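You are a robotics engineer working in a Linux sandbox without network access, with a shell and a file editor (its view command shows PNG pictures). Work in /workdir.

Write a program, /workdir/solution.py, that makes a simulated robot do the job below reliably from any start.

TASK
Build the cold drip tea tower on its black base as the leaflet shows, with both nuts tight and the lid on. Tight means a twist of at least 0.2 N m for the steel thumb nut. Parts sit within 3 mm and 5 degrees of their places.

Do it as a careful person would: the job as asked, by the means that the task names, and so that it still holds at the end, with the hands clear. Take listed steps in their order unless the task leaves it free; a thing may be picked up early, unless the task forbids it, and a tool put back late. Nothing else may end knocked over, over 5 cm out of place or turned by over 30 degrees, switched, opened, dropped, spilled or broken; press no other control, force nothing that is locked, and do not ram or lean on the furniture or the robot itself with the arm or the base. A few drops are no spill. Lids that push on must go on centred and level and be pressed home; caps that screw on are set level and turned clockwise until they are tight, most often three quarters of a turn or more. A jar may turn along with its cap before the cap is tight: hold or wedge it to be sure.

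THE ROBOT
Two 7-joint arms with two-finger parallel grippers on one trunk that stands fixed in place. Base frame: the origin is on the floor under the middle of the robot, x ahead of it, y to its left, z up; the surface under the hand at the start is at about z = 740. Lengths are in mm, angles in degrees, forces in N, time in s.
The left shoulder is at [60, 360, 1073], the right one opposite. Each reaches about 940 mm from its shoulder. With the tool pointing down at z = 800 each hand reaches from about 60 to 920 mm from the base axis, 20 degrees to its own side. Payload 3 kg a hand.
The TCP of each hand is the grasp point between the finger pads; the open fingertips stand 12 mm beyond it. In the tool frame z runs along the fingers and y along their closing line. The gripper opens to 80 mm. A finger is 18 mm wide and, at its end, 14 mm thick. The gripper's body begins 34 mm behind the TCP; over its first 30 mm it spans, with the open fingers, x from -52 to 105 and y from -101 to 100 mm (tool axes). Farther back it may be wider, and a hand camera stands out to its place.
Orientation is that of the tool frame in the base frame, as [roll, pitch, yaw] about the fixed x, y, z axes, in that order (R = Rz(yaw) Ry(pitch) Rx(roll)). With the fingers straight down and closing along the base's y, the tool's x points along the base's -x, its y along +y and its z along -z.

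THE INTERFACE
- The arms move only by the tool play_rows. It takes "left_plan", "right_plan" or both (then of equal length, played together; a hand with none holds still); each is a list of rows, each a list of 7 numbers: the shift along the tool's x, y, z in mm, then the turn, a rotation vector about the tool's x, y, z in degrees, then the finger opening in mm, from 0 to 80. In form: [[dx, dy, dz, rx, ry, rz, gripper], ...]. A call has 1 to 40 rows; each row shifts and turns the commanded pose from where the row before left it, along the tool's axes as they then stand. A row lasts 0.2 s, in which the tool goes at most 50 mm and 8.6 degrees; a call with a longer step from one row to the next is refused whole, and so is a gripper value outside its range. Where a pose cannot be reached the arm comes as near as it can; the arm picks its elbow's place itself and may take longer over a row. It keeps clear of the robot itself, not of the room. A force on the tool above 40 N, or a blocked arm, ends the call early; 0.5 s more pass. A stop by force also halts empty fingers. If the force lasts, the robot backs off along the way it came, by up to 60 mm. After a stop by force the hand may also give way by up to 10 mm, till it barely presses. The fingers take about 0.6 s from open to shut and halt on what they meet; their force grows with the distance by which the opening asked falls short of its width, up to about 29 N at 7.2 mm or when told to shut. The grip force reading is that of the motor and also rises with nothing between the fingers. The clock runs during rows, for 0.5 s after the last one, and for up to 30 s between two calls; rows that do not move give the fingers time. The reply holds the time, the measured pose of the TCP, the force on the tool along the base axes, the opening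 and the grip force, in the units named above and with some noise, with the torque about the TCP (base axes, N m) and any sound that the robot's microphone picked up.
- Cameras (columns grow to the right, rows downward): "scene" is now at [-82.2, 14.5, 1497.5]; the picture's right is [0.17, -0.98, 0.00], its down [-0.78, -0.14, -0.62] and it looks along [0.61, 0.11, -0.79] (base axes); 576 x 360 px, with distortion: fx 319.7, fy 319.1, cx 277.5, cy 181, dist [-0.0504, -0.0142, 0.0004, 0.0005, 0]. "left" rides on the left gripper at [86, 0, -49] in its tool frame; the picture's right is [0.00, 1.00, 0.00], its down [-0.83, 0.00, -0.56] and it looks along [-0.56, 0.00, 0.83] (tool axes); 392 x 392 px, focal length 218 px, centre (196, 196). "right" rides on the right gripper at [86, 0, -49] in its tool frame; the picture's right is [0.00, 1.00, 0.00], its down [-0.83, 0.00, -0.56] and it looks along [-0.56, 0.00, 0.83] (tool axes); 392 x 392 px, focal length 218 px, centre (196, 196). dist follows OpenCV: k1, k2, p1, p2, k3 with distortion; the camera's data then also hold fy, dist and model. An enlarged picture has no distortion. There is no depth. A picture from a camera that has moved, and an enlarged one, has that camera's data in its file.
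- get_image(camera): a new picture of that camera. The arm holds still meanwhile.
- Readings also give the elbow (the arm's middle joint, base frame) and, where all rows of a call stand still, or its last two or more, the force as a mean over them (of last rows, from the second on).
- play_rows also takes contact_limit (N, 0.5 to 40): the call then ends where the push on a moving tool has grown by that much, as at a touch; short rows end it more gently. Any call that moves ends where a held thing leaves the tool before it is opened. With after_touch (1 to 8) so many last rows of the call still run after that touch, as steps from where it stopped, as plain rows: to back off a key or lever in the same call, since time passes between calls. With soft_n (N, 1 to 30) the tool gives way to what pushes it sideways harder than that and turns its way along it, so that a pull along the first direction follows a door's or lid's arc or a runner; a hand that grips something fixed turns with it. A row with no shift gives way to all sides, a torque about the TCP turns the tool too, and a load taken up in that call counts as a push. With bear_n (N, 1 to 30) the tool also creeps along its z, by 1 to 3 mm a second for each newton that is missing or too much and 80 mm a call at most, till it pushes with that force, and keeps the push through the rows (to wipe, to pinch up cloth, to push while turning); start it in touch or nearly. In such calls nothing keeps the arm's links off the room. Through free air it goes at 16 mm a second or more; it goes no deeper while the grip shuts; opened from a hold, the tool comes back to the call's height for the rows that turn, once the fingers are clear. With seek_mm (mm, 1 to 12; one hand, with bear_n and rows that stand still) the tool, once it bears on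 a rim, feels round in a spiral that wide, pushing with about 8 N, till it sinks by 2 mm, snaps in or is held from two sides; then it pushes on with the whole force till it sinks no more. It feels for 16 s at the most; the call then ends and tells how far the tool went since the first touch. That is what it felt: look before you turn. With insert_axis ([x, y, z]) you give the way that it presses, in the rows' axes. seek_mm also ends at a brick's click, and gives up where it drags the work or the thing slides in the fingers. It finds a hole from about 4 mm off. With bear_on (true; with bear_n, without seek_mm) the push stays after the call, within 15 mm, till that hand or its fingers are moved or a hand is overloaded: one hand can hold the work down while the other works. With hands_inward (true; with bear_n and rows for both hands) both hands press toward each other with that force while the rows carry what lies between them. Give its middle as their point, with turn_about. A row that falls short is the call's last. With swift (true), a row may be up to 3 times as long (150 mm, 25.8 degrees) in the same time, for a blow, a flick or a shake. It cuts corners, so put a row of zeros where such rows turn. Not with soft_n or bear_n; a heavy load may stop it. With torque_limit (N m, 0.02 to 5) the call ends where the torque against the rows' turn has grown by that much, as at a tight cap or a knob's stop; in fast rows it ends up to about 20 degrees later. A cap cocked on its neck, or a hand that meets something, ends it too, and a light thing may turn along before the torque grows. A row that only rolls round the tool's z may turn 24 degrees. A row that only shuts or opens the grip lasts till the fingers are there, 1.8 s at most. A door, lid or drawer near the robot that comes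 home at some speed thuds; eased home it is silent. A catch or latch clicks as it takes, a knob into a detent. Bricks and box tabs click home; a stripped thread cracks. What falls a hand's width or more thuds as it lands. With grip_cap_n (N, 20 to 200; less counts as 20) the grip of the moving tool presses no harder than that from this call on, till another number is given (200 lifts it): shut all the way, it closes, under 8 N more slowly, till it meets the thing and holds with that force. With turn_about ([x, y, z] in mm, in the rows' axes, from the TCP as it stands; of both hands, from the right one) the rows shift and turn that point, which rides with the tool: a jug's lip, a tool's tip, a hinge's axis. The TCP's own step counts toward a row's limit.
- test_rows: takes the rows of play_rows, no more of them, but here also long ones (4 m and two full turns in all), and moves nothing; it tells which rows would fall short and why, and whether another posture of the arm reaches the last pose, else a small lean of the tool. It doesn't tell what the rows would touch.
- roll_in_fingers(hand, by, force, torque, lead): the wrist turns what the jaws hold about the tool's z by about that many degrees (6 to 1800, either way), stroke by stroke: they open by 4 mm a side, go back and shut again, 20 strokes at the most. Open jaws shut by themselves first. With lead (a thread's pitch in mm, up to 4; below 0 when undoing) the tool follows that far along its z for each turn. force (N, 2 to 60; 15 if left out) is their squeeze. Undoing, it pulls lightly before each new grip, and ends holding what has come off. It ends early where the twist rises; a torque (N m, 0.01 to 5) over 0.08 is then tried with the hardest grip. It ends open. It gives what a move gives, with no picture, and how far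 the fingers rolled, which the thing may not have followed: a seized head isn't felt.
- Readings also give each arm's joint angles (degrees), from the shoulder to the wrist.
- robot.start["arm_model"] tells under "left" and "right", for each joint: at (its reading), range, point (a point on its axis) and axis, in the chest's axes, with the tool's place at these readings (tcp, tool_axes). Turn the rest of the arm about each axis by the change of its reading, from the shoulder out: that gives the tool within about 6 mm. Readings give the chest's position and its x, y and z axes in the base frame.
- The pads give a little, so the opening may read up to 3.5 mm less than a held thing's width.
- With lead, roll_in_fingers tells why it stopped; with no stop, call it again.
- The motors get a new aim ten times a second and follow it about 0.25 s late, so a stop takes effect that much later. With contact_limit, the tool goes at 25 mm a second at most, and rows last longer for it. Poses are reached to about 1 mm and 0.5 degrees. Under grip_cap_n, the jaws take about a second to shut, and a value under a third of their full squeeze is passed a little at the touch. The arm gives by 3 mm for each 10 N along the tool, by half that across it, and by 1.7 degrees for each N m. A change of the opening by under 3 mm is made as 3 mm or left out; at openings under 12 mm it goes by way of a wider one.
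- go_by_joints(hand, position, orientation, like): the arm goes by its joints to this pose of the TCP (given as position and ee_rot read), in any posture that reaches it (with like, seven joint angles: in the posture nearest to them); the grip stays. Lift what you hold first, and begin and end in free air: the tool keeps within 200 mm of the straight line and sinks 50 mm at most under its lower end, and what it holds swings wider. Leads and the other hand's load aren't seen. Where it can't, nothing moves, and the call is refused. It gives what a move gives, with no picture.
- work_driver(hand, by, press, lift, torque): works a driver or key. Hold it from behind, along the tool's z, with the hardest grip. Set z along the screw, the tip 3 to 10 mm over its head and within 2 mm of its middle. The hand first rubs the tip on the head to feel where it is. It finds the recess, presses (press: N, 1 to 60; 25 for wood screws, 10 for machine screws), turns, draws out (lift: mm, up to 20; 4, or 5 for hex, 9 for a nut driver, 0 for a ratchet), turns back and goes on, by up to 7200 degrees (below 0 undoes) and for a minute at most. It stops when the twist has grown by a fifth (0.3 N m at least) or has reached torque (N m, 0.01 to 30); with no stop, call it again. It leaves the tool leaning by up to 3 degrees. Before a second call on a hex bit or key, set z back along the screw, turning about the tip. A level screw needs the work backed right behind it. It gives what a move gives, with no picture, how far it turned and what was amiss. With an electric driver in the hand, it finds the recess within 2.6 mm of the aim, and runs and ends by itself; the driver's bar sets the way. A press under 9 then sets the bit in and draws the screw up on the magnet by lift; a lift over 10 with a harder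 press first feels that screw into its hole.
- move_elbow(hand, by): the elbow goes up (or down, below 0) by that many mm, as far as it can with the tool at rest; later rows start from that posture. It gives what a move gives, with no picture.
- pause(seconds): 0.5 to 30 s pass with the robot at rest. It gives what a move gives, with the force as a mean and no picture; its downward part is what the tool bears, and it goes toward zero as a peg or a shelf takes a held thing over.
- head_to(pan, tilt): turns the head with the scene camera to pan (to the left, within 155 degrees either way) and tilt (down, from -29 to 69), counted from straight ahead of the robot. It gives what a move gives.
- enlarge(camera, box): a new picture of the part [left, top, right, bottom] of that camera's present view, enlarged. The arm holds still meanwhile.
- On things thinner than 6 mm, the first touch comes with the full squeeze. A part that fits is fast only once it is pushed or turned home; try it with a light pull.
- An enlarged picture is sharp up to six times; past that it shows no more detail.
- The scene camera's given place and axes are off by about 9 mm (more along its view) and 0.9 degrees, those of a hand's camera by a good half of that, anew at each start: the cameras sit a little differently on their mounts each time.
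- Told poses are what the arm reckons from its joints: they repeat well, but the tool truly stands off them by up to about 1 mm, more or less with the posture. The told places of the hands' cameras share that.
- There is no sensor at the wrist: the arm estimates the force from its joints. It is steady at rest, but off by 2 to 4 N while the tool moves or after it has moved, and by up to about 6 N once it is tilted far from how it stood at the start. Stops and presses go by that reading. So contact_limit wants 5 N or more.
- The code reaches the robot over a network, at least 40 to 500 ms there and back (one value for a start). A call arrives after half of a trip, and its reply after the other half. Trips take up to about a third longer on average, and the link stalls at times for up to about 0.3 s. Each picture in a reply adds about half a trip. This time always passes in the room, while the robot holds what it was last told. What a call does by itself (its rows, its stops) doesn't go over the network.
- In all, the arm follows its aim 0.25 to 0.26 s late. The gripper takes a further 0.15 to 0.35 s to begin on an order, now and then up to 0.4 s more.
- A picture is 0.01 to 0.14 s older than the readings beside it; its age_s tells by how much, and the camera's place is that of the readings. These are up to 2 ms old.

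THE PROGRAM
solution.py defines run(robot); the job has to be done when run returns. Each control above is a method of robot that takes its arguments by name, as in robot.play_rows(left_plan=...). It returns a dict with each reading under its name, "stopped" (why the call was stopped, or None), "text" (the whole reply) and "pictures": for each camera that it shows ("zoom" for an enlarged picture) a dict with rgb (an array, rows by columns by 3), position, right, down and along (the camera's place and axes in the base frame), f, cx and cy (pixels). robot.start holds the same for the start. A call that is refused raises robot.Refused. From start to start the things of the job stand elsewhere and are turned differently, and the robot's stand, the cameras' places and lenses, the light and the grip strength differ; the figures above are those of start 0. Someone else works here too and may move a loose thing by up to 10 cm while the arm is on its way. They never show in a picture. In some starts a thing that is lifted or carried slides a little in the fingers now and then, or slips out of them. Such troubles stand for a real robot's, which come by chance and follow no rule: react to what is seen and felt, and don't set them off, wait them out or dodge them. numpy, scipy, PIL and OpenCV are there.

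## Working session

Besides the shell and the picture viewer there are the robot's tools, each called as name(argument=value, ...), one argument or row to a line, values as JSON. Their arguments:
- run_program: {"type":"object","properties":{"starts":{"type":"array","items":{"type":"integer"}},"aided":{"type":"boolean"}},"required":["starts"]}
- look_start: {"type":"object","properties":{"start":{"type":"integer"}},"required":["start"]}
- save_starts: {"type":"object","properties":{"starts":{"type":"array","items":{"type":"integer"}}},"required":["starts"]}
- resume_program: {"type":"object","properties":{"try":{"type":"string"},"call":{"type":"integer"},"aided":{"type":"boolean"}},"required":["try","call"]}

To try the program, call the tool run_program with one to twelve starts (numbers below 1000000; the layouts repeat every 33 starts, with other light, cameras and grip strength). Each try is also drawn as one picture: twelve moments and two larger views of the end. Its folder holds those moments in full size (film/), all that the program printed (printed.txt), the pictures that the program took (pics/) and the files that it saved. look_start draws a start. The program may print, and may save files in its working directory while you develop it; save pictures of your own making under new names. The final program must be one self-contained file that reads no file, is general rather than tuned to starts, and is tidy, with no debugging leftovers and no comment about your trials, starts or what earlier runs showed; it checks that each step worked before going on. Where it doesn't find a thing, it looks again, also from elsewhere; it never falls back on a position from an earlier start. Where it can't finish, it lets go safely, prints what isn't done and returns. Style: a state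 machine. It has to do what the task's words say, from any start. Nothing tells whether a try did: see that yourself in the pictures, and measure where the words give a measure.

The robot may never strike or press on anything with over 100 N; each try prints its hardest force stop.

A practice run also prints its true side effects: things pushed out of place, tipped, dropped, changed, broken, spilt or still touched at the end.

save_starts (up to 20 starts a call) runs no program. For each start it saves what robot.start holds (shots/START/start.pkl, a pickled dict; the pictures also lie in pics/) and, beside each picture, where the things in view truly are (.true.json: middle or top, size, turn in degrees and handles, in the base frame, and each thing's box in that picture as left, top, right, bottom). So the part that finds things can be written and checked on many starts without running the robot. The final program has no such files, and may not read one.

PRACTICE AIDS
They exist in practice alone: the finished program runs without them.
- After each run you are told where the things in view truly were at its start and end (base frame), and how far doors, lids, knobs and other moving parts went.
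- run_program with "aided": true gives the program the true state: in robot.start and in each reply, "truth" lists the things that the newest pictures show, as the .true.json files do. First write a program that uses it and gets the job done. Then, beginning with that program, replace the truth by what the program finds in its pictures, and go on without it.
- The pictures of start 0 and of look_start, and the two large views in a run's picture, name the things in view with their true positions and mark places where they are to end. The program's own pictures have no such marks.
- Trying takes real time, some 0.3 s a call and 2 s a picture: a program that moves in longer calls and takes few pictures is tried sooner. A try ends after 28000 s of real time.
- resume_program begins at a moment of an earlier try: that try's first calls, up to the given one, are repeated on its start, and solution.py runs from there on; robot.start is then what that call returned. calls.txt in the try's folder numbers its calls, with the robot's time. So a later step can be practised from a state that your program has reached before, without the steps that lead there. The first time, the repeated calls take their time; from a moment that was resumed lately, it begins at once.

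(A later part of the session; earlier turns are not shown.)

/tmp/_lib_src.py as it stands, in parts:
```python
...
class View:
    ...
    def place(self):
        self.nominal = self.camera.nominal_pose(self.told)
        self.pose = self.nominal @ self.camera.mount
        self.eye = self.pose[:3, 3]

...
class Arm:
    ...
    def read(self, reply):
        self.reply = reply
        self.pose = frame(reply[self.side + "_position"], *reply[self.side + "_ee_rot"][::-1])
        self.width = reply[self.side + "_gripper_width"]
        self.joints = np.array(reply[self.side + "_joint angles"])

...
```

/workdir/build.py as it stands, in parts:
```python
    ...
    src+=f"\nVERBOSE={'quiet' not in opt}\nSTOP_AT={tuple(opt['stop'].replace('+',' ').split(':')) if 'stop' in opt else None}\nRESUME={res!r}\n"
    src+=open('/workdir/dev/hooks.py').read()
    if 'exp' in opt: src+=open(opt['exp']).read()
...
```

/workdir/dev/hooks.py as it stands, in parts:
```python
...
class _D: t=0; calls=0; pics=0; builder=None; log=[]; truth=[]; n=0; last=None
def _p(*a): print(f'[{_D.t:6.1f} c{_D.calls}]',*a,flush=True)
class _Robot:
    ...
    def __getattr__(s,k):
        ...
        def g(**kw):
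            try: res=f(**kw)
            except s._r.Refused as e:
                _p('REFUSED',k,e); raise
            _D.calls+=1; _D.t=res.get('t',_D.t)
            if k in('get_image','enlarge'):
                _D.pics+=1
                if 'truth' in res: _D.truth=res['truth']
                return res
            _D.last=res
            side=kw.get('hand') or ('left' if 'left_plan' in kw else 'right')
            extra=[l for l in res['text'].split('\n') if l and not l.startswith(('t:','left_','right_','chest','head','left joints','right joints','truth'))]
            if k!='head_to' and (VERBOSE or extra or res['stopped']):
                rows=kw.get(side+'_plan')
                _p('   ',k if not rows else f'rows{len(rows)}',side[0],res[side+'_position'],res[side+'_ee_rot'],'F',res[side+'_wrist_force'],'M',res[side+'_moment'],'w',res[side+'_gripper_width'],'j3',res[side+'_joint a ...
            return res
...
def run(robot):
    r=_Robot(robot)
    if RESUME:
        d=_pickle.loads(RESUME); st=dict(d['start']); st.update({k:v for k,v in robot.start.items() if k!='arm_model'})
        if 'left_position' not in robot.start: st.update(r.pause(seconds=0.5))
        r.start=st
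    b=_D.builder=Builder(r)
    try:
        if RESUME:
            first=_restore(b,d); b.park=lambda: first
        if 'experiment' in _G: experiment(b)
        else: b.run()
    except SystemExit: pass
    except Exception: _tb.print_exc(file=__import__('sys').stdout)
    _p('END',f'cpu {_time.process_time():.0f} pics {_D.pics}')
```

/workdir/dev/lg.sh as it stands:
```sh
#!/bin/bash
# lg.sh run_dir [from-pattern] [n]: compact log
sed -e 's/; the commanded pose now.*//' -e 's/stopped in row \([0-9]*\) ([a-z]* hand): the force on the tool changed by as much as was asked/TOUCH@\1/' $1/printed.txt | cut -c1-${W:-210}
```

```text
[1259.1 c398]     rows2 l [329.3, 519.7, 1150.3] [-180.0, 0.1, -179.9] F [-2.0, 1.6, -1.4] M [-0.03, -0.33, 0.05] w 72.1 j3 137.9  ['hardest press of base, trunk or arm so far: 41 N', 'stops so far: 1']
[1260.4 c399]     rows1 r [447.5, 106.3, 1082.6] [-180.0, -0.6, -176.3] F [-0.3, -0.3, -0.1] M [-0.2, -0.08, -0.22] w 32.2 j3 61.3  ['hardest press of base, trunk or arm so far: 41 N', 'stops so far: 1']
[1261.7 c400]     rows3 r [447.5, 106.5, 1104.8] [-180.0, -0.6, -176.3] F [0.3, -0.8, 0.2] M [-0.07, 0.03, -0.05] w 32.2 j3 61.7  ['hardest press of base, trunk or arm so far: 41 N', 'stops so far: 1']
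[1270.0 c401]     rows38 r [331.4, -520.4, 1150.4] [180.0, 0.4, -179.8] F [-0.9, -1.2, -0.4] M [0.12, -0.22, 0.0] w 32.2 j3 7.7  ['hardest press of base, trunk or arm so far: 41 N', 'stops so far: 1']
The tower is built.
[1270.0 c401] END cpu 75 pics 123

start 7: the program ran to its end; ended at 200 s after 75 calls; force stops 0; side effects: none; picture: runs/011_start7/film.png
truly, at the start (base frame, mm): tea tower base middle [435.0, 241.0, 852.0], turned 10.0 degrees; amber tea flask middle [808.0, 59.0, 773.0], turned -155.0 degrees; green leaf glass middle [680.0, 320.0, 778.0], turned -28.0 degrees; blue water glass middle [269.0, 278.0, 786.0], turned -81.0 degrees; dark lower shelf middle [626.0, 105.0, 747.0], turned 97.0 degrees; pale upper shelf middle [842.0, 256.0, 747.0], turned 98.0 degrees; leaf sieve middle [419.0, 43.0, 769.0], turned -28.0 degrees; wooden tower lid middle [319.0, 86.0, 756.0], turned 117.0 degrees; steel thumb nut middle [723.0, 219.0, 748.0], turned -88.0 degrees; steel thumb nut middle [515.0, 127.0, 748.0], turned -96.0 degrees; tea tower leaflet middle [673.0, 495.0, 873.0], turned -5.0 degrees
truly, at the end (base frame, mm): tea tower base middle [435.0, 241.0, 852.0], turned 10.0 degrees; amber tea flask middle [808.0, 59.0, 773.0], turned -155.0 degrees; green leaf glass middle [680.0, 320.0, 778.0], turned -28.0 degrees; blue water glass middle [269.0, 278.0, 786.0], turned -81.0 degrees; dark lower shelf middle [626.0, 105.0, 747.0], turned 97.0 degrees; pale upper shelf middle [842.0, 256.0, 747.0], turned 98.0 degrees; leaf sieve middle [419.0, 43.0, 769.0], turned -28.0 degrees; wooden tower lid middle [319.0, 86.0, 756.0], turned 117.0 degrees; steel thumb nut middle [723.0, 219.0, 748.0], turned -88.0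 degrees; steel thumb nut middle [515.0, 127.0, 748.0], turned -96.0 degrees
15 l [461.6, 211.1, 1050.1] [180.0, -0.2, 132.7] F [-0.2, 0.3, 1.1] M [-0.03, -0.03, 0.03] w 80.0 j3 65.6  
[ 155.5 c59]   calibrate 4 [435.48 240.67 740.  ] yaw 10.21 lean 0.00 miss 0.23 [1.83 3.48 0.84] [0.29 0.42 0.51]
[ 159.5 c60]     rows15 l [565.4, 200.9, 1070.8] [-179.8, 0.1, 72.8] F [-0.2, 1.3, 0.3] M [-0.15, 0.05, -0.15] w 80.0 j3 80.7  
[ 159.5 c61]   calibrate 5 [435.43 240.78 740.  ] yaw 10.22 lean 0.00 miss 0.24 [2.   3.53 0.72] [0.32 0.4  0.5 ]
[ 163.3 c62]     rows14 l [350.1, 350.7, 1069.9] [-180.0, -0.1, 37.8] F [0.3, -0.1, 0.0] M [0.07, -0.04, -0.05] w 80.0 j3 34.6  
[ 163.3 c63]   calibrate 6 [435.46 240.69 740.  ] yaw 10.22 lean 0.00 miss 0.25 [1.89 3.59 0.77] [0.33 0.41 0.5 ]
[ 171.0 c64]     rows33 l [330.1, 519.5, 1150.3] [179.9, 0.0, -179.9] F [0.4, 0.7, 0.4] M [-0.01, 0.14, -0.12] w 80.0 j3 39.2  
[ 180.2 c65]     rows38 r [361.5, 120.8, 1129.7] [179.9, -0.1, -122.0] F [0.2, -1.2, 0.1] M [0.16, 0.04, 0.01] w 80.0 j3 -89.8  
[ 180.2 c67]   calibrate 1 [429.25 247.01 740.  ] yaw 10.71 lean 0.00 miss 0.28 [-0.02 -1.86  2.76] [0.15 0.21 0.14]
[ 185.5 c68]     rows19 r [407.0, 106.4, 1069.2] [179.8, -0.3, 168.1] F [0.2, -2.0, -0.5] M [0.25, -0.03, 0.07] w 80.0 j3 -102.6  
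[ 185.5 c69]   calibrate 2 [433.44 242.3  740.  ] yaw 10.75 lean 0.00 miss 0.27 [-5.85 -3.48  2.57] [0.18 0.2  0.2 ]
[ 187.4 c70]     rows14 r [405.7, 123.5, 1069.1] [-179.9, 0.6, 171.0] F [0.8, -1.3, -0.6] M [0.08, 0.11, 0.09] w 80.0 j3 -91.9  ['right hand out of reach, approached as far as the arm can: row 4 (row 4: joint 1 at its end (1 is at the shoulder); short by 23.0 mm and 4.0 degrees)']
flask, calibrate: the right arm was stopped on its way (out of reach)
[ 187.4 c70] STATE finish flask cpu 10 pics 31
[ 188.2 c71]     rows1 l [330.1, 519.6, 1150.3] [179.9, -0.1, -179.9] F [0.0, 0.1, -0.1] M [0.02, -0.03, -0.1] w 80.0 j3 39.2  
[ 189.2 c72]     rows2 l [330.1, 519.6, 1150.3] [179.9, -0.1, -179.9] F [0.0, 0.1, -0.1] M [0.03, -0.03, -0.09] w 80.0 j3 39.2  
[ 190.0 c73]     rows1 r [404.9, 124.0, 1069.5] [-179.9, 0.6, 171.0] F [0.9, -0.9, -0.7] M [0.09, 0.07, 0.1] w 80.0 j3 -91.9  
[ 191.4 c74]     rows4 r [405.4, 123.4, 1104.4] [-179.9, 0.6, 171.0] F [1.8, -1.8, 1.2] M [0.08, 0.13, 0.01] w 80.0 j3 -89.7  
[ 199.8 c75]     rows39 r [331.3, -519.5, 1147.4] [179.8, 0.0, -179.7] F [0.5, -0.9, -1.2] M [0.1, -0.01, 0.1] w 80.0 j3 -44.6  
Not done: flask, dark shelf, green glass, sieve, pale shelf, first nut, second nut, blue glass, lid
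[ 199.8 c75] END cpu 10 pics 31

start 8: the program ran to its end; ended at 217 s after 86 calls; force stops 0; side effects: none; picture: runs/011_start8/film.png
truly, at the start (base frame, mm): tea tower base middle [522.0, 168.0, 852.0], turned -175.0 degrees; amber tea flask middle [764.0, 254.0, 773.0], turned 162.0 degrees; green leaf glass middle [725.0, -63.0, 778.0], turned 22.0 degrees; blue water glass middle [286.0, 133.0, 786.0], turned -10.0 degrees; dark lower shelf middle [413.0, -33.0, 747.0], turned -42.0 degrees; pale upper shelf middle [818.0, 59.0, 747.0], turned 0.0 degrees; leaf sieve middle [280.0, 298.0, 769.0], turned 56.0 degrees; wooden tower lid middle [405.0, 338.0, 756.0], turned -105.0 degrees; steel thumb nut middle [666.0, 254.0, 748.0], turned -82.0 degrees; steel thumb nut middle [579.0, 10.0, 748.0], turned 169.0 degrees; tea tower leaflet middle [691.0, 434.0, 873.0], turned -6.0 degrees
truly, at the end (base frame, mm): tea tower base middle [522.0, 168.0, 852.0], turned -175.0 degrees; amber tea flask middle [695.0, 187.0, 773.0], turned 165.0 degrees; green leaf glass middle [725.0, -63.0, 778.0], turned 22.0 degrees; blue water glass middle [286.0, 133.0, 786.0], turned -10.0 degrees; dark lower shelf middle [413.0, -33.0, 747.0], turned -42.0 degrees; pale upper shelf middle [818.0, 59.0, 747.0], turned 0.0 degrees; leaf sieve middle [280.0, 298.0, 769.0], turned 56.0 degrees; steel thumb nut middle [666.0, 254.0, 748.0], turned -82.0 degrees; steel thumb nut middle [579.0, 10.0, 748.0], turned 169.0 degrees
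ase 36 [694.39 186.92 786.03]
[ 163.8 c65] STATE approach flask cpu 29 pics 33
[ 172.5 c66]     rows1 l [470.6, 220.4, 1230.3] [-180.0, -14.7, -179.8] F [-0.3, 0.4, -1.4] M [0.02, -0.08, 0.04] w 75.9 j3 59.9  
flask, approach: the left arm has no free way
[ 172.5 c66] STATE recover flask cpu 29 pics 33
[ 173.8 c67]     rows1 l [470.6, 220.4, 1230.3] [-180.0, -14.7, -179.8] F [-0.3, 0.4, -1.5] M [0.03, -0.07, 0.03] w 75.9 j3 59.9  
[ 176.7 c68]     rows11 l [470.3, 220.4, 1319.9] [179.9, -15.0, -179.8] F [0.0, 2.0, -3.5] M [-0.03, -0.04, 0.03] w 75.9 j3 61.7  
[ 176.7 c68] STATE survey flask cpu 29 pics 33
[ 182.4 c69]     rows24 l [330.1, 519.8, 1150.1] [180.0, 0.2, 179.9] F [0.5, -1.3, 0.1] M [0.2, 0.08, 0.06] w 75.9 j3 26.0  
[ 187.3 c70]     rows21 r [470.1, -219.8, 1229.7] [-179.9, -14.7, -180.0] F [0.9, -2.5, 0.9] M [0.21, 0.11, -0.21] w 79.9 j3 22.1  
[ 193.6 c75]     rows21 r [330.4, -519.7, 1150.2] [-179.8, -0.2, -180.0] F [2.7, -1.4, 1.2] M [0.14, 0.41, 0.11] w 79.9 j3 -5.5  
[ 198.6 c76]     rows21 l [470.8, 220.2, 1229.9] [179.9, -14.7, -179.8] F [1.4, 0.6, -2.4] M [0.1, 0.15, 0.01] w 75.9 j3 59.8  
[ 198.6 c80]   find flask True [694.29 186.93 740.27] yaw -0.00 lean 0.00 | truth-est [ 0.71  0.07 -0.27] yaw 165.0 tilt 0
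[ 198.6 c80]   leaflet [693.25 434.84 740.69] yaw -5.80 lean 0.01 
[ 198.6 c80] STATE choose flask cpu 32 pics 41
[ 198.6 c80]   choose flask left relay w 56 tilt 30 gap 40 ease 36 [694.29 186.93 786.27]
[ 198.6 c80] STATE approach flask cpu 36 pics 41
[ 207.5 c81]     rows1 l [470.9, 220.3, 1229.9] [179.9, -14.7, -179.8] F [1.5, 0.5, -2.2] M [0.09, 0.15, 0.02] w 75.9 j3 59.8  
flask, approach: the left arm has no free way
[ 207.5 c81] STATE finish flask cpu 36 pics 41
[ 209.2 c82]     rows1 l [470.7, 220.2, 1230.1] [179.9, -15.2, -179.7] F [0.7, 0.1, -2.0] M [0.3, 0.13, -0.04] w 79.9 j3 60.2  
[ 210.3 c83]     rows2 l [470.7, 220.2, 1230.1] [179.9, -15.2, -179.7] F [0.9, 0.1, -2.0] M [0.3, 0.16, -0.03] w 79.9 j3 60.2  
[ 215.3 c84]     rows21 l [330.8, 520.2, 1149.9] [-179.9, 0.2, 179.9] F [1.0, 0.2, -1.4] M [0.19, -0.01, 0.23] w 79.9 j3 26.0  
[ 216.2 c85]     rows1 r [330.4, -520.0, 1150.1] [-179.8, -0.2, -180.0] F [1.1, -1.2, 0.3] M [0.02, 0.28, -0.13] w 79.9 j3 -5.6  
[ 217.3 c86]     rows2 r [330.4, -520.0, 1150.1] [-179.8, -0.2, -180.0] F [1.1, -1.1, 0.3] M [0.0, 0.28, -0.13] w 79.9 j3 -5.6  
Not done: flask, dark shelf, green glass, sieve, pale shelf, first nut, second nut, blue glass, lid
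[ 217.3 c86] END cpu 36 pics 41

start 9: the program ran to its end; ended at 1462 s after 453 calls; force stops 0; side effects: none; picture: runs/011_start9/film.png
truly, at the start (base frame, mm): tea tower base middle [437.0, -5.0, 852.0], turned 176.0 degrees; amber tea flask middle [825.0, 58.0, 773.0], turned 151.0 degrees; green leaf glass middle [522.0, 126.0, 778.0], turned 62.0 degrees; blue water glass middle [308.0, 133.0, 786.0], turned -161.0 degrees; dark lower shelf middle [630.0, -104.0, 747.0], turned 83.0 degrees; pale upper shelf middle [753.0, -108.0, 747.0], turned -84.0 degrees; leaf sieve middle [474.0, -161.0, 769.0], turned -104.0 degrees; wooden tower lid middle [265.0, 1.0, 756.0], turned -137.0 degrees; steel thumb nut middle [359.0, -213.0, 748.0], turned 51.0 degrees; steel thumb nut middle [318.0, -131.0, 748.0], turned -19.0 degrees; tea tower leaflet middle [669.0, 312.0, 873.0], turned -1.0 degrees
truly, at the end (base frame, mm): tea tower base middle [437.0, -6.0, 852.0], turned 177.0 degrees; amber tea flask middle [437.0, -5.0, 797.0], turned -168.0 degrees; green leaf glass middle [437.0, -5.0, 874.0], turned -122.0 degrees; blue water glass middle [410.0, 118.0, 769.0], turned -99.0 degrees; dark lower shelf middle [437.0, -5.0, 851.0], turned -3.0 degrees; pale upper shelf middle [438.0, -5.0, 943.0], turned 177.0 degrees; leaf sieve middle [437.0, -6.0, 892.0], turned 74.0 degrees; wooden tower lid middle [265.0, 1.0, 756.0], turned -137.0 degrees; steel thumb nut middle [373.0, -2.0, 958.0], turned 153.0 degrees; steel thumb nut middle [501.0, -9.0, 958.0], turned -100.0 degrees
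 find blue glass False  
[1375.9 c424]   leaflet [670.18 313.39 741.15] yaw -0.81 lean 0.03 | truth-est [ 2.83 -1.46 -0.65] yaw -1.0 tilt 0
[1386.3 c425]     rows17 l [330.9, 520.7, 1151.1] [179.8, 0.0, 179.9] F [-0.7, 0.1, -0.6] M [0.0, 0.03, 0.08] w 29.9 j3 14.4  ['stops so far: 1']
[1392.5 c426]     rows26 r [640.2, -299.5, 1120.5] [179.8, -5.0, -69.9] F [-0.1, -0.6, 1.0] M [0.25, 0.12, 0.05] w 63.8 j3 -15.5  ['stops so far: 1']
[1401.4 c431]     rows26 r [330.2, -520.0, 1151.3] [-179.9, 0.0, -179.8] F [1.5, -1.3, -0.3] M [0.32, 0.18, 0.1] w 63.8 j3 -16.8  ['stops so far: 1']
[1407.6 c432]     rows26 l [640.1, 299.9, 1121.4] [180.0, -5.0, 69.8] F [-1.6, 0.4, 1.2] M [-0.13, -0.12, 0.16] w 29.9 j3 31.2  ['stops so far: 1']
[1407.6 c436]   find blue glass False  
[1407.6 c436]   leaflet [670.18 313.39 741.15] yaw -0.81 lean 0.03 | truth-est [ 2.83 -1.46 -0.65] yaw -1.0 tilt 0
[1420.8 c437]     rows26 l [330.8, 520.4, 1151.3] [179.8, 0.0, 179.7] F [-0.2, 0.6, -2.5] M [-0.17, 0.18, 0.03] w 29.9 j3 14.4  ['stops so far: 1']
[1427.0 c438]     rows26 r [419.9, -59.8, 1130.6] [-180.0, -9.9, 130.2] F [0.8, -0.1, 0.6] M [0.25, 0.2, -0.03] w 63.8 j3 26.2  ['stops so far: 1']
[1435.9 c443]     rows26 r [329.7, -519.1, 1149.9] [-180.0, -0.1, -179.9] F [1.7, -2.2, 0.1] M [0.47, 0.03, -0.08] w 63.8 j3 -16.5  ['stops so far: 1']
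[1442.1 c444]     rows26 l [419.9, 60.5, 1130.6] [-180.0, -9.7, -130.2] F [-1.0, -1.2, -0.4] M [0.19, -0.07, 0.24] w 29.9 j3 62.0  ['stops so far: 1']
[1442.1 c448]   find blue glass False  
[1442.1 c448]   leaflet [670.18 313.39 741.15] yaw -0.81 lean 0.03 
blue glass, survey: the blue glass is not seen
[1442.1 c448] STATE finish blue glass cpu 86 pics 182
[1451.6 c449]     rows1 l [419.9, 60.6, 1130.1] [-180.0, -9.7, -130.2] F [-1.3, -1.3, -0.5] M [0.15, -0.12, 0.19] w 37.8 j3 62.0  ['stops so far: 1']
[1452.9 c450]     rows2 l [419.9, 60.6, 1130.1] [-180.0, -9.7, -130.2] F [-1.3, -1.1, -0.5] M [0.14, -0.1, 0.19] w 37.8 j3 62.1  ['stops so far: 1']
[1459.1 c451]     rows26 l [330.7, 520.6, 1151.5] [179.6, -0.1, 179.8] F [-1.6, -0.1, -1.1] M [0.1, -0.1, 0.02] w 37.8 j3 14.4  ['stops so far: 1']
[1460.5 c452]     rows1 r [330.1, -519.5, 1151.1] [-180.0, 0.0, -179.9] F [0.8, -2.2, 0.5] M [0.6, 0.12, 0.01] w 71.7 j3 -16.5  ['stops so far: 1']
[1461.9 c453]     rows2 r [330.1, -519.5, 1151.1] [-180.0, 0.0, -179.9] F [0.7, -2.5, 0.6] M [0.6, 0.11, 0.02] w 71.7 j3 -16.5  ['stops so far: 1']
Not done: blue glass, lid
[1461.9 c453] END cpu 86 pics 182

start 10: the program ran to its end; ended at 1273 s after 428 calls; force stops 0; side effects: none; picture: runs/011_start10/film.png
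truly, at the start (base frame, mm): tea tower base middle [476.0, 140.0, 852.0], turned -133.0 degrees; amber tea flask middle [836.0, 108.0, 773.0], turned 158.0 degrees; green leaf glass middle [817.0, 277.0, 778.0], turned 28.0 degrees; blue water glass middle [522.0, -91.0, 786.0], turned -152.0 degrees; dark lower shelf middle [642.0, 85.0, 747.0], turned 97.0 degrees; pale upper shelf middle [740.0, 98.0, 747.0], turned 86.0 degrees; leaf sieve middle [435.0, 387.0, 769.0], turned 127.0 degrees; wooden tower lid middle [299.0, 137.0, 756.0], turned 15.0 degrees; steel thumb nut middle [389.0, -59.0, 748.0], turned 14.0 degrees; steel thumb nut middle [663.0, 215.0, 748.0], turned 36.0 degrees; tea tower leaflet middle [727.0, 436.0, 873.0], turned -2.0 degrees
truly, at the end (base frame, mm): tea tower base middle [476.0, 139.0, 852.0], turned -133.0 degrees; amber tea flask middle [476.0, 140.0, 797.0], turned -15.0 degrees; green leaf glass middle [476.0, 139.0, 874.0], turned 145.0 degrees; blue water glass middle [476.0, 138.0, 974.0], turned -105.0 degrees; dark lower shelf middle [475.0, 139.0, 851.0], turned 47.0 degrees; pale upper shelf middle [476.0, 139.0, 943.0], turned -133.0 degrees; wooden tower lid middle [476.0, 138.0, 1028.0], turned -97.0 degrees; steel thumb nut middle [519.0, 186.0, 958.0], turned 172.0 degrees; steel thumb nut middle [432.0, 93.0, 958.0], turned -128.0 degrees
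0.09, 0.02, 0.03] w 17.2 j3 16.4  
[1248.9 c416]     rows2 l [476.0, 138.7, 1053.7] [-179.9, -0.3, 76.4] F [-1.1, -0.3, 1.6] M [-0.06, -0.08, 0.14] w 17.2 j3 16.4  
[1248.9 c417]   held lid q 0.65 foot [-0.12  0.18 27.2 ] moved [ 0.18 -0.04 -0.26] turn [ 0.25 -0.11  0.  ] | truth-est [ 0.2   0.28 -0.44] yaw -97.0 tilt 0
[1248.9 c417]   adjust blue glass [475.96 138.84 927.86] yaw 46.73 lean 0.07 moved [0.1  0.38 0.5 ]
[1250.8 c418]     rows2 l [475.8, 139.0, 1051.2] [-179.9, -0.3, 76.4] F [-0.7, -0.2, 0.8] M [0.06, 0.05, 0.08] w 17.2 j3 16.4  
[1255.7 c419]     rows19 l [475.8, 138.4, 1040.2] [180.0, -0.3, 76.4] F [-1.2, -0.1, 0.7] M [0.16, -0.15, 0.22] w 17.2 j3 16.5 stopped in row 19 (left hand): the force on the tool changed by as much as was asked; the commanded pose now lies on the row's line, as far along as the tool got ["stopped in row 19 (left hand): the force on the tool changed by as much as was asked; the commanded pose now lies on the row's line, as far along as the tool got"]
[1255.7 c419]   sink True foot 85.1 entry 92.0 seat 85.0 off [-0.21 -0.34] F [-1.2, -0.1, 0.7]
[1255.7 c419] STATE release lid cpu 58 pics 116
[1258.1 c420]     rows8 l [476.1, 138.2, 1040.2] [180.0, -0.3, 76.4] F [-2.5, 0.3, 7.2] M [0.16, -0.08, 0.27] w 17.2 j3 16.5  
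[1260.0 c421]     rows1 l [476.0, 138.2, 1040.2] [180.0, -0.3, 76.4] F [-1.2, -0.5, 0.0] M [0.14, -0.1, 0.24] w 24.1 j3 16.5  
[1262.0 c422]     rows6 l [475.7, 138.6, 1082.2] [180.0, -0.3, 76.4] F [-1.7, 1.0, -0.3] M [-0.09, -0.01, 0.11] w 24.1 j3 15.9  
[1262.0 c422] STATE check lid cpu 58 pics 116
[1262.0 c423]   measure lid q 0.84 col 0.99 [ 476.16  138.47 1012.75] yaw -113.27 lean 0.07 moved [ 0.28 -0.3  -0.12] | truth-est [-0.15 -0.46 -0.75] yaw -97.0 tilt 0
The lid is in place.
[1262.0 c423] STATE finish  cpu 58 pics 117
[1263.9 c424]     rows1 l [475.7, 138.6, 1082.0] [180.0, -0.3, 76.4] F [-1.6, 0.9, -0.2] M [-0.11, 0.05, 0.11] w 32.2 j3 15.9  
[1265.3 c425]     rows3 l [475.3, 138.8, 1105.0] [180.0, -0.3, 76.4] F [-1.5, 0.5, 0.1] M [-0.17, 0.05, -0.04] w 32.2 j3 15.6  
[1271.0 c426]     rows24 l [329.7, 520.8, 1150.3] [-179.9, 0.1, -179.9] F [-0.7, 0.0, -0.1] M [0.03, 0.21, 0.1] w 32.2 j3 -3.8  
[1272.0 c427]     rows1 r [330.7, -519.9, 1149.9] [180.0, 0.0, 180.0] F [-1.2, 1.0, 1.3] M [0.0, -0.21, 0.02] w 80.0 j3 1.0  
[1273.3 c428]     rows2 r [330.7, -519.9, 1149.9] [180.0, 0.0, 180.0] F [-1.2, 1.0, 1.3] M [0.0, -0.21, 0.02] w 80.0 j3 1.0  
The tower is built.
[1273.3 c428] END cpu 58 pics 117

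start 11: the program ran to its end; ended at 662 s after 289 calls; force stops 0; side effects: none; picture: runs/011_start11/film.png
truly, at the start (base frame, mm): tea tower base middle [496.0, 153.0, 852.0], turned -58.0 degrees; amber tea flask middle [680.0, -149.0, 773.0], turned -26.0 degrees; green leaf glass middle [853.0, 93.0, 778.0], turned -17.0 degrees; blue water glass middle [275.0, 202.0, 786.0], turned -106.0 degrees; dark lower shelf middle [500.0, -153.0, 747.0], turned 107.0 degrees; pale upper shelf middle [700.0, 57.0, 747.0], turned 59.0 degrees; leaf sieve middle [422.0, -4.0, 769.0], turned -136.0 degrees; wooden tower lid middle [297.0, -27.0, 756.0], turned -84.0 degrees; steel thumb nut middle [743.0, -66.0, 748.0], turned -90.0 degrees; steel thumb nut middle [684.0, 190.0, 748.0], turned 111.0 degrees; tea tower leaflet middle [623.0, 377.0, 873.0], turned 1.0 degrees
truly, at the end (base frame, mm): tea tower base middle [496.0, 153.0, 852.0], turned -58.0 degrees; amber tea flask middle [497.0, 152.0, 797.0], turned -25.0 degrees; green leaf glass middle [494.0, 154.0, 874.0], turned -54.0 degrees; blue water glass middle [275.0, 202.0, 786.0], turned -106.0 degrees; dark lower shelf middle [495.0, 153.0, 851.0], turned 122.0 degrees; pale upper shelf middle [700.0, 57.0, 747.0], turned 59.0 degrees; leaf sieve middle [492.0, 153.0, 892.0], turned 127.0 degrees; wooden tower lid middle [297.0, -27.0, 756.0], turned -84.0 degrees; steel thumb nut middle [743.0, -66.0, 748.0], turned -90.0 degrees; steel thumb nut middle [684.0, 190.0, 748.0], turned 111.0 degrees
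0.9, 1151.2] [179.8, -0.1, 179.8] F [-0.3, -1.2, 0.2] M [0.08, -0.08, -0.07] w 80.0 j3 25.7  
[ 588.0 c256]     rows17 l [381.5, 330.7, 1120.3] [-179.9, -5.3, 120.1] F [0.8, -1.6, 1.4] M [0.25, -0.09, 0.15] w 29.8 j3 37.2  
[ 588.0 c260]   find sieve False  
[ 588.0 c260]   leaflet [623.41 377.49 740.66] yaw 0.38 lean 0.01 | truth-est [-0.39 -0.51 -0.16] yaw 1.0 tilt 0
[ 596.0 c261]     rows17 l [331.8, 520.4, 1151.0] [179.8, -0.5, 179.8] F [1.7, -1.1, 1.1] M [0.34, 0.12, -0.01] w 29.8 j3 26.9  
[ 602.1 c262]     rows26 r [639.2, -301.9, 1120.3] [179.9, -4.6, -70.5] F [-0.8, -1.3, 0.6] M [0.1, -0.07, 0.02] w 80.0 j3 53.0  
[ 609.2 c267]     rows26 r [328.7, -520.3, 1151.7] [179.9, -0.1, -180.0] F [-1.1, -0.3, -0.1] M [0.14, -0.22, -0.22] w 80.0 j3 25.9  
[ 615.2 c268]     rows26 l [642.2, 300.9, 1119.0] [-179.6, -5.0, 70.1] F [1.3, -1.5, 1.3] M [0.25, 0.0, -0.04] w 29.8 j3 58.3  
[ 615.2 c272]   find sieve False  
[ 615.2 c272]   leaflet [623.41 377.49 740.66] yaw 0.38 lean 0.01 | truth-est [-0.39 -0.51 -0.16] yaw 1.0 tilt 0
[ 625.9 c273]     rows26 l [331.8, 520.9, 1150.8] [180.0, -0.1, 179.9] F [1.9, 0.6, 1.7] M [0.1, 0.08, 0.1] w 29.8 j3 27.1  
[ 631.8 c274]     rows26 r [419.7, -61.4, 1131.6] [-179.8, -10.0, 129.8] F [-0.2, -1.0, 0.4] M [0.07, -0.04, -0.02] w 80.0 j3 62.4  
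[ 639.0 c279]     rows26 r [329.1, -520.4, 1151.2] [179.9, -0.3, 179.7] F [-1.3, -1.4, 0.9] M [0.1, -0.04, -0.08] w 80.0 j3 26.3  
[ 644.9 c280]     rows26 l [421.6, 61.0, 1130.0] [179.9, -10.2, -130.0] F [1.2, -1.1, 1.9] M [0.19, -0.07, -0.01] w 29.8 j3 62.5  
[ 644.9 c284]   find sieve False  
[ 644.9 c284]   leaflet [623.41 377.49 740.66] yaw 0.38 lean 0.01 
sieve, survey: the sieve is not seen
[ 644.9 c284] STATE finish sieve cpu 61 pics 133
[ 652.4 c285]     rows1 l [421.6, 61.0, 1130.0] [179.9, -10.2, -130.0] F [1.2, -1.0, 1.7] M [0.18, -0.06, -0.01] w 37.8 j3 62.5  
[ 653.5 c286]     rows2 l [421.7, 61.0, 1130.0] [179.9, -10.2, -130.0] F [1.2, -1.0, 1.8] M [0.18, -0.07, 0.0] w 37.8 j3 62.5  
[ 659.4 c287]     rows26 l [332.0, 520.7, 1150.6] [180.0, -0.4, 179.8] F [2.0, 0.6, -0.2] M [0.09, 0.05, 0.02] w 37.8 j3 27.3  
[ 660.4 c288]     rows1 r [329.3, -520.5, 1151.1] [179.9, -0.3, 179.7] F [-1.3, -0.5, 0.1] M [-0.04, -0.12, -0.12] w 80.0 j3 26.3  
[ 661.5 c289]     rows2 r [329.3, -520.5, 1151.1] [179.9, -0.3, 179.7] F [-1.1, -0.4, 0.3] M [-0.06, -0.1, -0.11] w 80.0 j3 26.3  
Not done: sieve, pale shelf, first nut, second nut, blue glass, lid
[ 661.5 c289] END cpu 61 pics 133

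start 12: the program ran to its end; ended at 1238 s after 387 calls; force stops 0; side effects: none; picture: runs/011_start12/film.png
truly, at the start (base frame, mm): tea tower base middle [562.0, 14.0, 852.0], turned 125.0 degrees; amber tea flask middle [800.0, -165.0, 773.0], turned -91.0 degrees; green leaf glass middle [815.0, -73.0, 778.0], turned 85.0 degrees; blue water glass middle [411.0, 175.0, 786.0], turned 75.0 degrees; dark lower shelf middle [713.0, 2.0, 747.0], turned 89.0 degrees; pale upper shelf middle [794.0, 143.0, 747.0], turned 9.0 degrees; leaf sieve middle [648.0, 169.0, 769.0], turned -129.0 degrees; wooden tower lid middle [698.0, -173.0, 756.0], turned 160.0 degrees; steel thumb nut middle [601.0, -169.0, 748.0], turned -61.0 degrees; steel thumb nut middle [430.0, -3.0, 748.0], turned 103.0 degrees; tea tower leaflet middle [745.0, 326.0, 873.0], turned -2.0 degrees
truly, at the end (base frame, mm): tea tower base middle [562.0, 13.0, 852.0], turned 125.0 degrees; amber tea flask middle [562.0, 13.0, 797.0], turned 134.0 degrees; green leaf glass middle [564.0, 13.0, 874.0], turned 120.0 degrees; blue water glass middle [563.0, 13.0, 974.0], turned -160.0 degrees; dark lower shelf middle [562.0, 13.0, 851.0], turned 125.0 degrees; pale upper shelf middle [562.0, 13.0, 943.0], turned 125.0 degrees; leaf sieve middle [564.0, 13.0, 892.0], turned -144.0 degrees; wooden tower lid middle [562.0, 13.0, 1028.0], turned -86.0 degrees; steel thumb nut middle [526.0, 65.0, 958.0], turned -138.0 degrees; steel thumb nut middle [599.0, -39.0, 958.0], turned -150.0 degrees
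 F [1.9, -1.4, 0.9] M [0.05, 0.07, 0.23] w 16.9 j3 52.3  ['stops so far: 1']
[1212.6 c376]     rows2 r [562.6, 13.0, 1051.7] [179.6, -0.3, -105.5] F [0.9, -1.4, 0.2] M [0.07, -0.05, 0.08] w 16.9 j3 52.9  ['stops so far: 1']
[1213.9 c377]     rows2 r [561.5, 13.2, 1051.5] [-179.9, -0.2, -105.5] F [1.1, -0.7, 0.4] M [0.08, -0.03, 0.12] w 16.9 j3 52.9  ['stops so far: 1']
[1218.6 c378]     rows19 r [561.5, 13.2, 1040.6] [-180.0, 0.0, -105.5] F [0.5, -1.2, 1.8] M [0.1, -0.12, 0.05] w 16.9 j3 52.5 stopped in row 19 (right hand): the force on the tool changed by as much as was asked; the commanded pose now lies on the row's line, as far along as the tool got ['stops so far: 1', "stopped in row 19 (right hand): the force on the tool changed by as much as was asked; the commanded pose now lies on the row's line, as far along as the tool got"]
[1218.6 c378]   sink True foot 84.6 entry 92.0 seat 85.0 off [0.17 0.27] F [0.5, -1.2, 1.8]
[1218.6 c378] STATE release lid cpu 67 pics 111
[1221.0 c379]     rows8 r [561.5, 13.3, 1040.6] [-180.0, 0.0, -105.5] F [-0.4, -2.2, 8.1] M [0.09, -0.05, 0.06] w 16.9 j3 52.4  ['stops so far: 1']
[1222.8 c380]     rows1 r [561.6, 13.3, 1040.6] [-180.0, 0.0, -105.5] F [0.7, -1.2, 1.4] M [0.13, -0.09, 0.03] w 23.9 j3 52.4  ['stops so far: 1']
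[1224.8 c381]     rows6 r [561.2, 13.7, 1082.8] [-180.0, 0.0, -105.5] F [1.0, -1.7, 0.1] M [0.09, -0.06, 0.0] w 23.9 j3 53.4  ['stops so far: 1']
[1224.8 c381] STATE check lid cpu 67 pics 111
[1224.8 c382]   measure lid q 0.83 col 0.00 [ 561.51   13.05 1012.45] yaw 114.74 lean 0.03 moved [-0.26 -0.06 -0.45] | truth-est [ 0.48 -0.05 -0.45] yaw -86.0 tilt 0
The lid is in place.
[1224.8 c382] STATE finish  cpu 67 pics 112
[1226.7 c383]     rows1 l [331.0, 521.2, 1148.2] [-179.6, 0.3, 179.7] F [-0.3, -1.0, -1.2] M [0.07, -0.06, -0.08] w 71.8 j3 -1.4  ['stops so far: 1']
[1228.0 c384]     rows2 l [331.0, 521.2, 1148.2] [-179.6, 0.3, 179.7] F [-0.2, -0.9, -1.1] M [0.08, -0.05, -0.07] w 71.8 j3 -1.4  ['stops so far: 1']
[1229.2 c385]     rows1 r [561.3, 13.7, 1082.6] [-180.0, 0.0, -105.5] F [1.1, -1.8, 0.1] M [0.1, -0.06, 0.0] w 32.0 j3 53.4  ['stops so far: 1']
[1230.6 c386]     rows3 r [562.0, 13.8, 1104.5] [-180.0, 0.0, -105.5] F [1.5, -1.1, 0.8] M [0.1, 0.11, -0.01] w 32.0 j3 53.7  ['stops so far: 1']
[1238.3 c387]     rows34 r [331.0, -520.9, 1149.3] [179.8, 0.2, -179.6] F [-0.4, -1.7, 1.0] M [0.05, -0.15, 0.11] w 32.0 j3 13.7  ['stops so far: 1']
The tower is built.
[1238.3 c387] END cpu 67 pics 112
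```

```bash
cd /workdir; python3 - <<'EOF'
p='dev/hooks.py'; s=open(p).read()
s=s.replace("def _p(*a): print(f'[{_D.t:6.1f} c{_D.calls}]',*a,flush=True)","""_LOG=open('log.txt','w'); _print=print
def _p(*a): _print(f'[{_D.t:6.1f} c{_D.calls}]',*a,file=_LOG,flush=True)
def print(*a):
    _p('PRINT',*a)
    if 'in place.' not in str(a[0]): _print(*a)""")
s=s.replace("if l and not l.startswith(('t:',","if l and not l.startswith(('stopped','t:',")
s=s.replace("'j3',res[side+'_joint angles'][2],res['stopped'] or '',extra or '')","'j',[int(round(j)) for j in res[side+'_joint angles']],(res['stopped'] or '').replace('the force on the tool changed by as much as was asked','TOUCH').split('; the commanded')[0],[e for e in extra if e not in _D.log] or '')\n                _D.log=[e for e in extra if 'so far' in e]")
s=s.replace("    _p('END',f'cpu {_time.process_time():.0f} pics {_D.pics}')","    _p('END',f'cpu {_time.process_time():.0f} pics {_D.pics}'); _print(_D.log)")
open(p,'w').write(s)
EOF
sed -i 's#\$1/printed.txt#$(ls $1/log.txt 2>/dev/null || echo $1/printed.txt)#' dev/lg.sh
for n in 1 6 9 12; do echo == $n; W=260 dev/lg.sh runs/011_start$n | grep -n -m1 -B8 -A3 'so far'; done
```

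```text
== 1
463-[1008.2 c367] STATE grasp second nut cpu 68 pics 124
464-[1009.6 c368]     rows2 r [558.5, -103.7, 846.5] [179.9, 0.3, -89.1] F [-0.1, -0.7, -1.1] M [-0.11, -0.3, 0.06] w 47.9 j3 5.2  
465-[1012.5 c369]     rows11 r [558.4, -104.1, 791.7] [179.9, 0.3, -89.2] F [-0.1, -1.3, -1.4] M [-0.05, -0.3, 0.12] w 47.9 j3 4.5  
466-[1012.5 c370]   measure second nut q 0.79 col 0.70 [ 557.96 -103.6   740.36] yaw -165.04 lean 0.00 moved [-0.12 -0.46  0.04] | truth-est [ 0.04  1.6  -0.36] yaw -15.0 tilt 0
467-[1013.9 c371]     rows2 r [557.5, -103.3, 791.7] [179.9, -0.2, -89.7] F [-0.6, -0.7, -0.8] M [0.01, -0.16, -0.07] w 47.9 j3 4.0  
468-[1017.6 c372]     rows15 r [558.0, -103.0, 755.4] [179.9, -0.2, -89.7] F [-0.9, -0.4, 0.3] M [-0.09, -0.33, -0.03] w 47.9 j3 3.5  
469-[1017.6 c373]   measure second nut q 0.77 col 0.62 [ 557.94 -103.15  740.03] yaw -164.71 lean 0.01 moved [-0.02  0.46 -0.33] | truth-est [ 0.06  1.15 -0.03] yaw -15.0 tilt 0
470-[1019.2 c374]     rows1 r [557.9, -103.2, 755.6] [179.9, -0.2, -89.7] F [-1.2, -1.3, 0.2] M [-0.04, -0.48, -0.08] w 23.4 j3 3.5 stopped in row 1 (right hand): the force on the tool passed its limit at 40 N (the readings are from after the stop); the commanded 
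471:[1021.3 c375]     rows7 r [557.7, -103.2, 846.6] [179.8, -0.2, -89.7] F [-0.7, 0.0, -2.8] M [-0.25, -0.27, -0.1] w 23.4 j3 5.6  ['stops so far: 1, the hardest at 40 N']
472-[1021.3 c375] STATE carry second nut cpu 69 pics 126
473-[1028.4 c376]     rows32 r [612.9, 46.3, 1005.6] [179.8, -0.2, 147.1] F [-1.5, 0.1, -1.2] M [-0.21, -0.39, -0.31] w 23.4 j3 -1.5  ['stops so far: 1, the hardest at 40 N']
474-[1028.4 c377]   held second nut q 0.89 foot [ 0.07  0.21 16.31] moved [0.18 0.29 0.74] turn [-0.08 -0.17  0.07] | truth-est [-1.81  1.38  0.63] yaw -147.0 tilt 0
== 6
185-[ 380.8 c149]     rows21 l [469.5, 219.0, 1230.2] [179.9, -14.8, 180.0] F [-1.9, 0.1, -1.9] M [0.06, -0.1, 0.12] w 80.1 j3 53.7  
186-[ 380.8 c153]   find green glass True [882.74  90.12 740.17] yaw 0.00 lean 0.00 | truth-est [ 0.26 -0.12 -0.17] yaw -5.0 tilt 0
187-[ 380.8 c153]   leaflet [562.51 323.61 740.63] yaw 5.44 lean 0.02 | truth-est [ 0.52 -0.64 -0.13] yaw 6.0 tilt 0
188-[ 380.8 c153] STATE choose green glass cpu 38 pics 55
189-[ 380.8 c153]   choose green glass left relay w 52 tilt 30 gap 42 ease 24 [882.74  90.12 804.17]
190-[ 380.8 c153] STATE approach green glass cpu 41 pics 55
191-[ 389.0 c154]     rows1 l [469.5, 219.1, 1230.2] [179.9, -14.8, 180.0] F [-1.8, 0.5, -2.1] M [0.03, -0.09, 0.13] w 75.9 j3 53.7  
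192-[ 397.8 c155]     rows40 l [760.5, 128.3, 1230.5] [-179.9, -29.7, -18.7] F [-2.3, 1.1, -1.7] M [-0.13, -0.41, -0.22] w 75.9 j3 87.1  
193:[ 401.9 c156]     rows17 l [882.7, 88.9, 899.7] [179.8, -30.3, -19.7] F [-2.0, 2.1, -1.0] M [-0.13, -0.33, -0.21] w 75.9 j3 62.8  ['the left forearm leant on something, up to 35 N', 'hardest press of base, trunk or arm so far: 34 N']
194-[ 403.8 c157]     rows2 l [884.0, 96.1, 911.2] [-179.5, -30.4, -20.6] F [-1.2, 1.0, -2.0] M [-0.09, -0.28, -0.18] w 75.9 j3 62.7 stopped in row 2 (left hand): the arm was blocked (forearm on something outside); the commanded pose is now the measured one ['the 
195-green glass, approach: the left arm was stopped on its way (stopped in row 2 (left hand): the arm was blocked (forearm on something outside); the commanded pose is now the measured one)
196-[ 403.8 c157] STATE recover green glass cpu 41 pics 55
== 9
116-[ 261.4 c93]     rows11 l [651.3, -108.4, 789.1] [-179.9, -0.1, 82.5] F [0.4, 0.2, -1.3] M [0.06, 0.11, 0.2] w 26.4 j3 51.8  
117-[ 261.4 c94]   measure dark shelf q 1.00 col 0.90 [ 629.82 -104.27  739.99] yaw 82.73 lean 0.01 moved [ 0.13  0.14 -0.05] | truth-est [0.18 0.27 0.01] yaw 83.0 tilt 0
118-[ 263.6 c95]     rows2 l [652.3, -107.1, 789.2] [-179.9, -0.2, 82.5] F [-0.5, -0.5, -1.1] M [-0.02, 0.0, 0.18] w 26.4 j3 53.2  
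119-[ 267.3 c96]     rows14 l [653.2, -108.2, 756.7] [180.0, 0.0, 82.5] F [0.0, 0.9, -0.3] M [-0.06, 0.13, 0.16] w 26.4 j3 51.3  ['the left forearm leant on something, up to 11 N']
120-[ 267.3 c97]   measure dark shelf q 0.98 col 0.85 [ 629.81 -104.22  740.14] yaw 82.73 lean 0.03 moved [-0.01  0.05  0.14] | truth-est [ 0.2   0.22 -0.14] yaw 83.0 tilt 0
121-[ 269.4 c98]     rows2 l [652.4, -108.6, 757.3] [179.9, 0.0, 82.6] F [-0.4, 1.1, -0.2] M [-0.04, 0.04, 0.12] w 26.4 j3 51.2 stopped in row 2 (left hand): the arm was blocked (forearm on something outside); the commanded pose is now the measured one ['the left 
122-dark shelf, grasp: the left arm was stopped on its way (stopped in row 2 (left hand): the arm was blocked (forearm on something outside); the commanded pose is now the measured one)
123-[ 269.4 c98] STATE recover dark shelf cpu 32 pics 38
124:[ 270.6 c99]     rows1 l [652.4, -108.6, 757.3] [179.9, 0.0, 82.5] F [-0.4, 1.1, -0.2] M [-0.04, 0.04, 0.13] w 26.4 j3 51.2  ['stops so far: 1']
125-[ 273.8 c100]     rows11 l [652.8, -108.2, 846.8] [179.9, 0.0, 82.5] F [-1.4, 0.2, -1.9] M [0.16, -0.28, 0.09] w 26.4 j3 54.0  ['stops so far: 1']
126-[ 273.8 c100] STATE survey dark shelf cpu 32 pics 38
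127-[ 282.8 c101]     rows40 l [427.2, 498.1, 1148.5] [180.0, 0.3, 165.3] F [0.1, 0.0, 0.0] M [0.09, -0.03, 0.18] w 26.4 j3 131.9  ['stops so far: 1']
== 12
95-[ 212.9 c77] STATE grasp dark shelf cpu 24 pics 30
96-[ 214.7 c78]     rows2 r [712.4, -47.6, 846.9] [-179.9, -11.7, 178.3] F [0.2, 0.1, 0.1] M [-0.2, -0.08, -0.1] w 79.6 j3 52.4  
97-[ 217.7 c79]     rows11 r [711.6, -47.9, 791.6] [-179.9, -11.7, 178.3] F [0.0, -0.3, -0.1] M [-0.04, -0.25, -0.01] w 79.6 j3 49.3  
98-[ 217.7 c80]   measure dark shelf q 1.00 col 0.88 [712.82   2.43 739.5 ] yaw 88.70 lean 0.01 moved [ 0.13  0.26 -0.31] | truth-est [ 0.18 -0.43  0.5 ] yaw 89.0 tilt 0
99-[ 219.4 c81]     rows2 r [712.7, -46.9, 791.1] [-179.9, -11.7, 178.8] F [0.5, -0.3, 0.7] M [-0.15, -0.12, 0.11] w 79.6 j3 49.2  
100-[ 222.4 c82]     rows15 r [716.2, -48.0, 774.5] [-180.0, -11.5, 178.5] F [0.4, 1.5, 0.2] M [-0.2, -0.19, 0.07] w 79.6 j3 48.1 stopped in row 11 (right hand): the arm was blocked (forearm on something outside); the commanded pose is now the measured one ['the r
101-dark shelf, grasp: the fingers met something beside the part
102-[ 222.4 c82] STATE recover dark shelf cpu 24 pics 31
103:[ 223.4 c83]     rows1 r [716.2, -48.0, 774.5] [-180.0, -11.5, 178.5] F [0.4, 1.5, 0.2] M [-0.21, -0.2, 0.07] w 79.6 j3 48.1  ['the right forearm leant on something, up to 6 N', 'stops so far: 1']
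104-[ 226.4 c84]     rows11 r [716.1, -47.9, 865.7] [179.9, -11.4, 178.5] F [0.5, -1.3, 0.5] M [0.03, -0.02, -0.2] w 79.6 j3 50.2  ['the right forearm leant on something, up to 7 N', 'stops so far: 1']
105-[ 226.4 c84] STATE survey dark shelf cpu 24 pics 31
106-[ 233.2 c85]     rows27 r [469.0, -221.1, 1229.7] [179.9, -14.8, -179.8] F [-0.3, -0.3, 1.8] M [-0.16, -0.15, 0.09] w 79.6 j3 54.7  ['stops so far: 1']
```

```bash
cd /workdir && for n in 0 1 2 4 5 6 7 8 9 10 11 12; do echo == $n; grep -E '^[a-z ]+, [a-z_]+: |REFUSED|Traceback' runs/011_start$n/printed.txt | cut -c1-200; grep -E 'sink False|out of reach' runs/011_start$n/printed.txt | cut -c1-150 | head -5; done; head -5 runs/011_start7/calls.txt | cut -c1-300
```

```text
== 0
first nut, set_down: the right arm has no free way
first nut, set_down: the right arm has no free way
first nut, set_down: the right arm has no free way
== 1
dark shelf, carry: the part has left the fingers
first nut, grasp: the part is not under the fingers
second nut, grasp: the part has left the fingers
== 2
sieve, check: the part is not seen in its place
sieve, survey: the sieve is not seen
sieve, survey: the sieve is not seen
== 4
green glass, grasp: the part is not under the fingers
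== 5
green glass, grasp: the part has left the fingers
green glass, survey: the green glass is not seen
green glass, survey: the green glass is not seen
== 6
green glass, choose: neither hand can get at it
green glass, approach: the left arm was stopped on its way (stopped in row 2 (left hand): the arm was blocked (forearm on something outside); the commanded pose is now the measured one)
== 7
flask, calibrate: the right arm was stopped on its way (out of reach)
flask, calibrate: the right arm was stopped on its way (out of reach)
flask, calibrate: the right arm was stopped on its way (out of reach)
[  65.2 c26]     rows14 r [344.7, 323.0, 1069.6] [179.9, 9.0, -155.6] F [0.5, 0.6, -0.8] M [-0.07, -0.04, 0.03] w 80.0 j3 18.5  ['right hand out of re
flask, calibrate: the right arm was stopped on its way (out of reach)
[ 126.3 c48]     rows14 r [363.8, 286.2, 1069.4] [-179.8, 7.7, -162.1] F [0.0, -2.1, 0.3] M [0.16, -0.03, 0.11] w 80.0 j3 11.8  ['right hand out of re
flask, calibrate: the right arm was stopped on its way (out of reach)
[ 187.4 c70]     rows14 r [405.7, 123.5, 1069.1] [-179.9, 0.6, 171.0] F [0.8, -1.3, -0.6] M [0.08, 0.11, 0.09] w 80.0 j3 -91.9  ['right hand out of re
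== 8
flask, grasp: the part is not under the fingers
flask, approach: the left arm has no free way
flask, approach: the left arm has no free way
== 9
dark shelf, grasp: the left arm was stopped on its way (stopped in row 2 (left hand): the arm was blocked (forearm on something outside); the commanded pose is now the measured one)
pale shelf, grasp: the part has left the fingers
blue glass, grasp: the part has left the fingers
blue glass, survey: the blue glass is not seen
blue glass, survey: the blue glass is not seen
== 10
pale shelf, insert: the part does not go in
[ 544.1 c217]   sink False foot 210.2 entry 224.0 seat 196.0 off [ 0.75 -0.75] F [-0.8, -0.9, -0.4]
[ 554.5 c223]   sink False foot 210.1 entry 224.0 seat 196.0 off [ 0.49 -0.39] F [-0.6, -1.2, -0.3]
[ 565.2 c229]   sink False foot 209.9 entry 224.0 seat 196.0 off [ 0.55 -0.96] F [-1.5, -0.5, 0.7]
[ 575.2 c234]   sink False foot 204.0 entry 224.0 seat 196.0 off [-0.08  0.26] F [-0.2, -0.6, 0.7]
[ 583.5 c238]   sink False foot 209.4 entry 224.0 seat 196.0 off [-0.1  -1.36] F [-1.8, 0.1, -0.4]
== 11
sieve, check: the part is not seen in its place
sieve, survey: the sieve is not seen
sieve, survey: the sieve is not seen
== 12
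dark shelf, grasp: the fingers met something beside the part
[ 878.7 c302]   sink False foot 223.5 entry 224.0 seat 210.0 off [ 0.29 -0.65] F [-0.2, -0.8, 0.0]
1 1.0 s play_rows
2 2.0 s play_rows
3 5.0 s play_rows
4 12.8 s play_rows
5 14.1 s head_to
```

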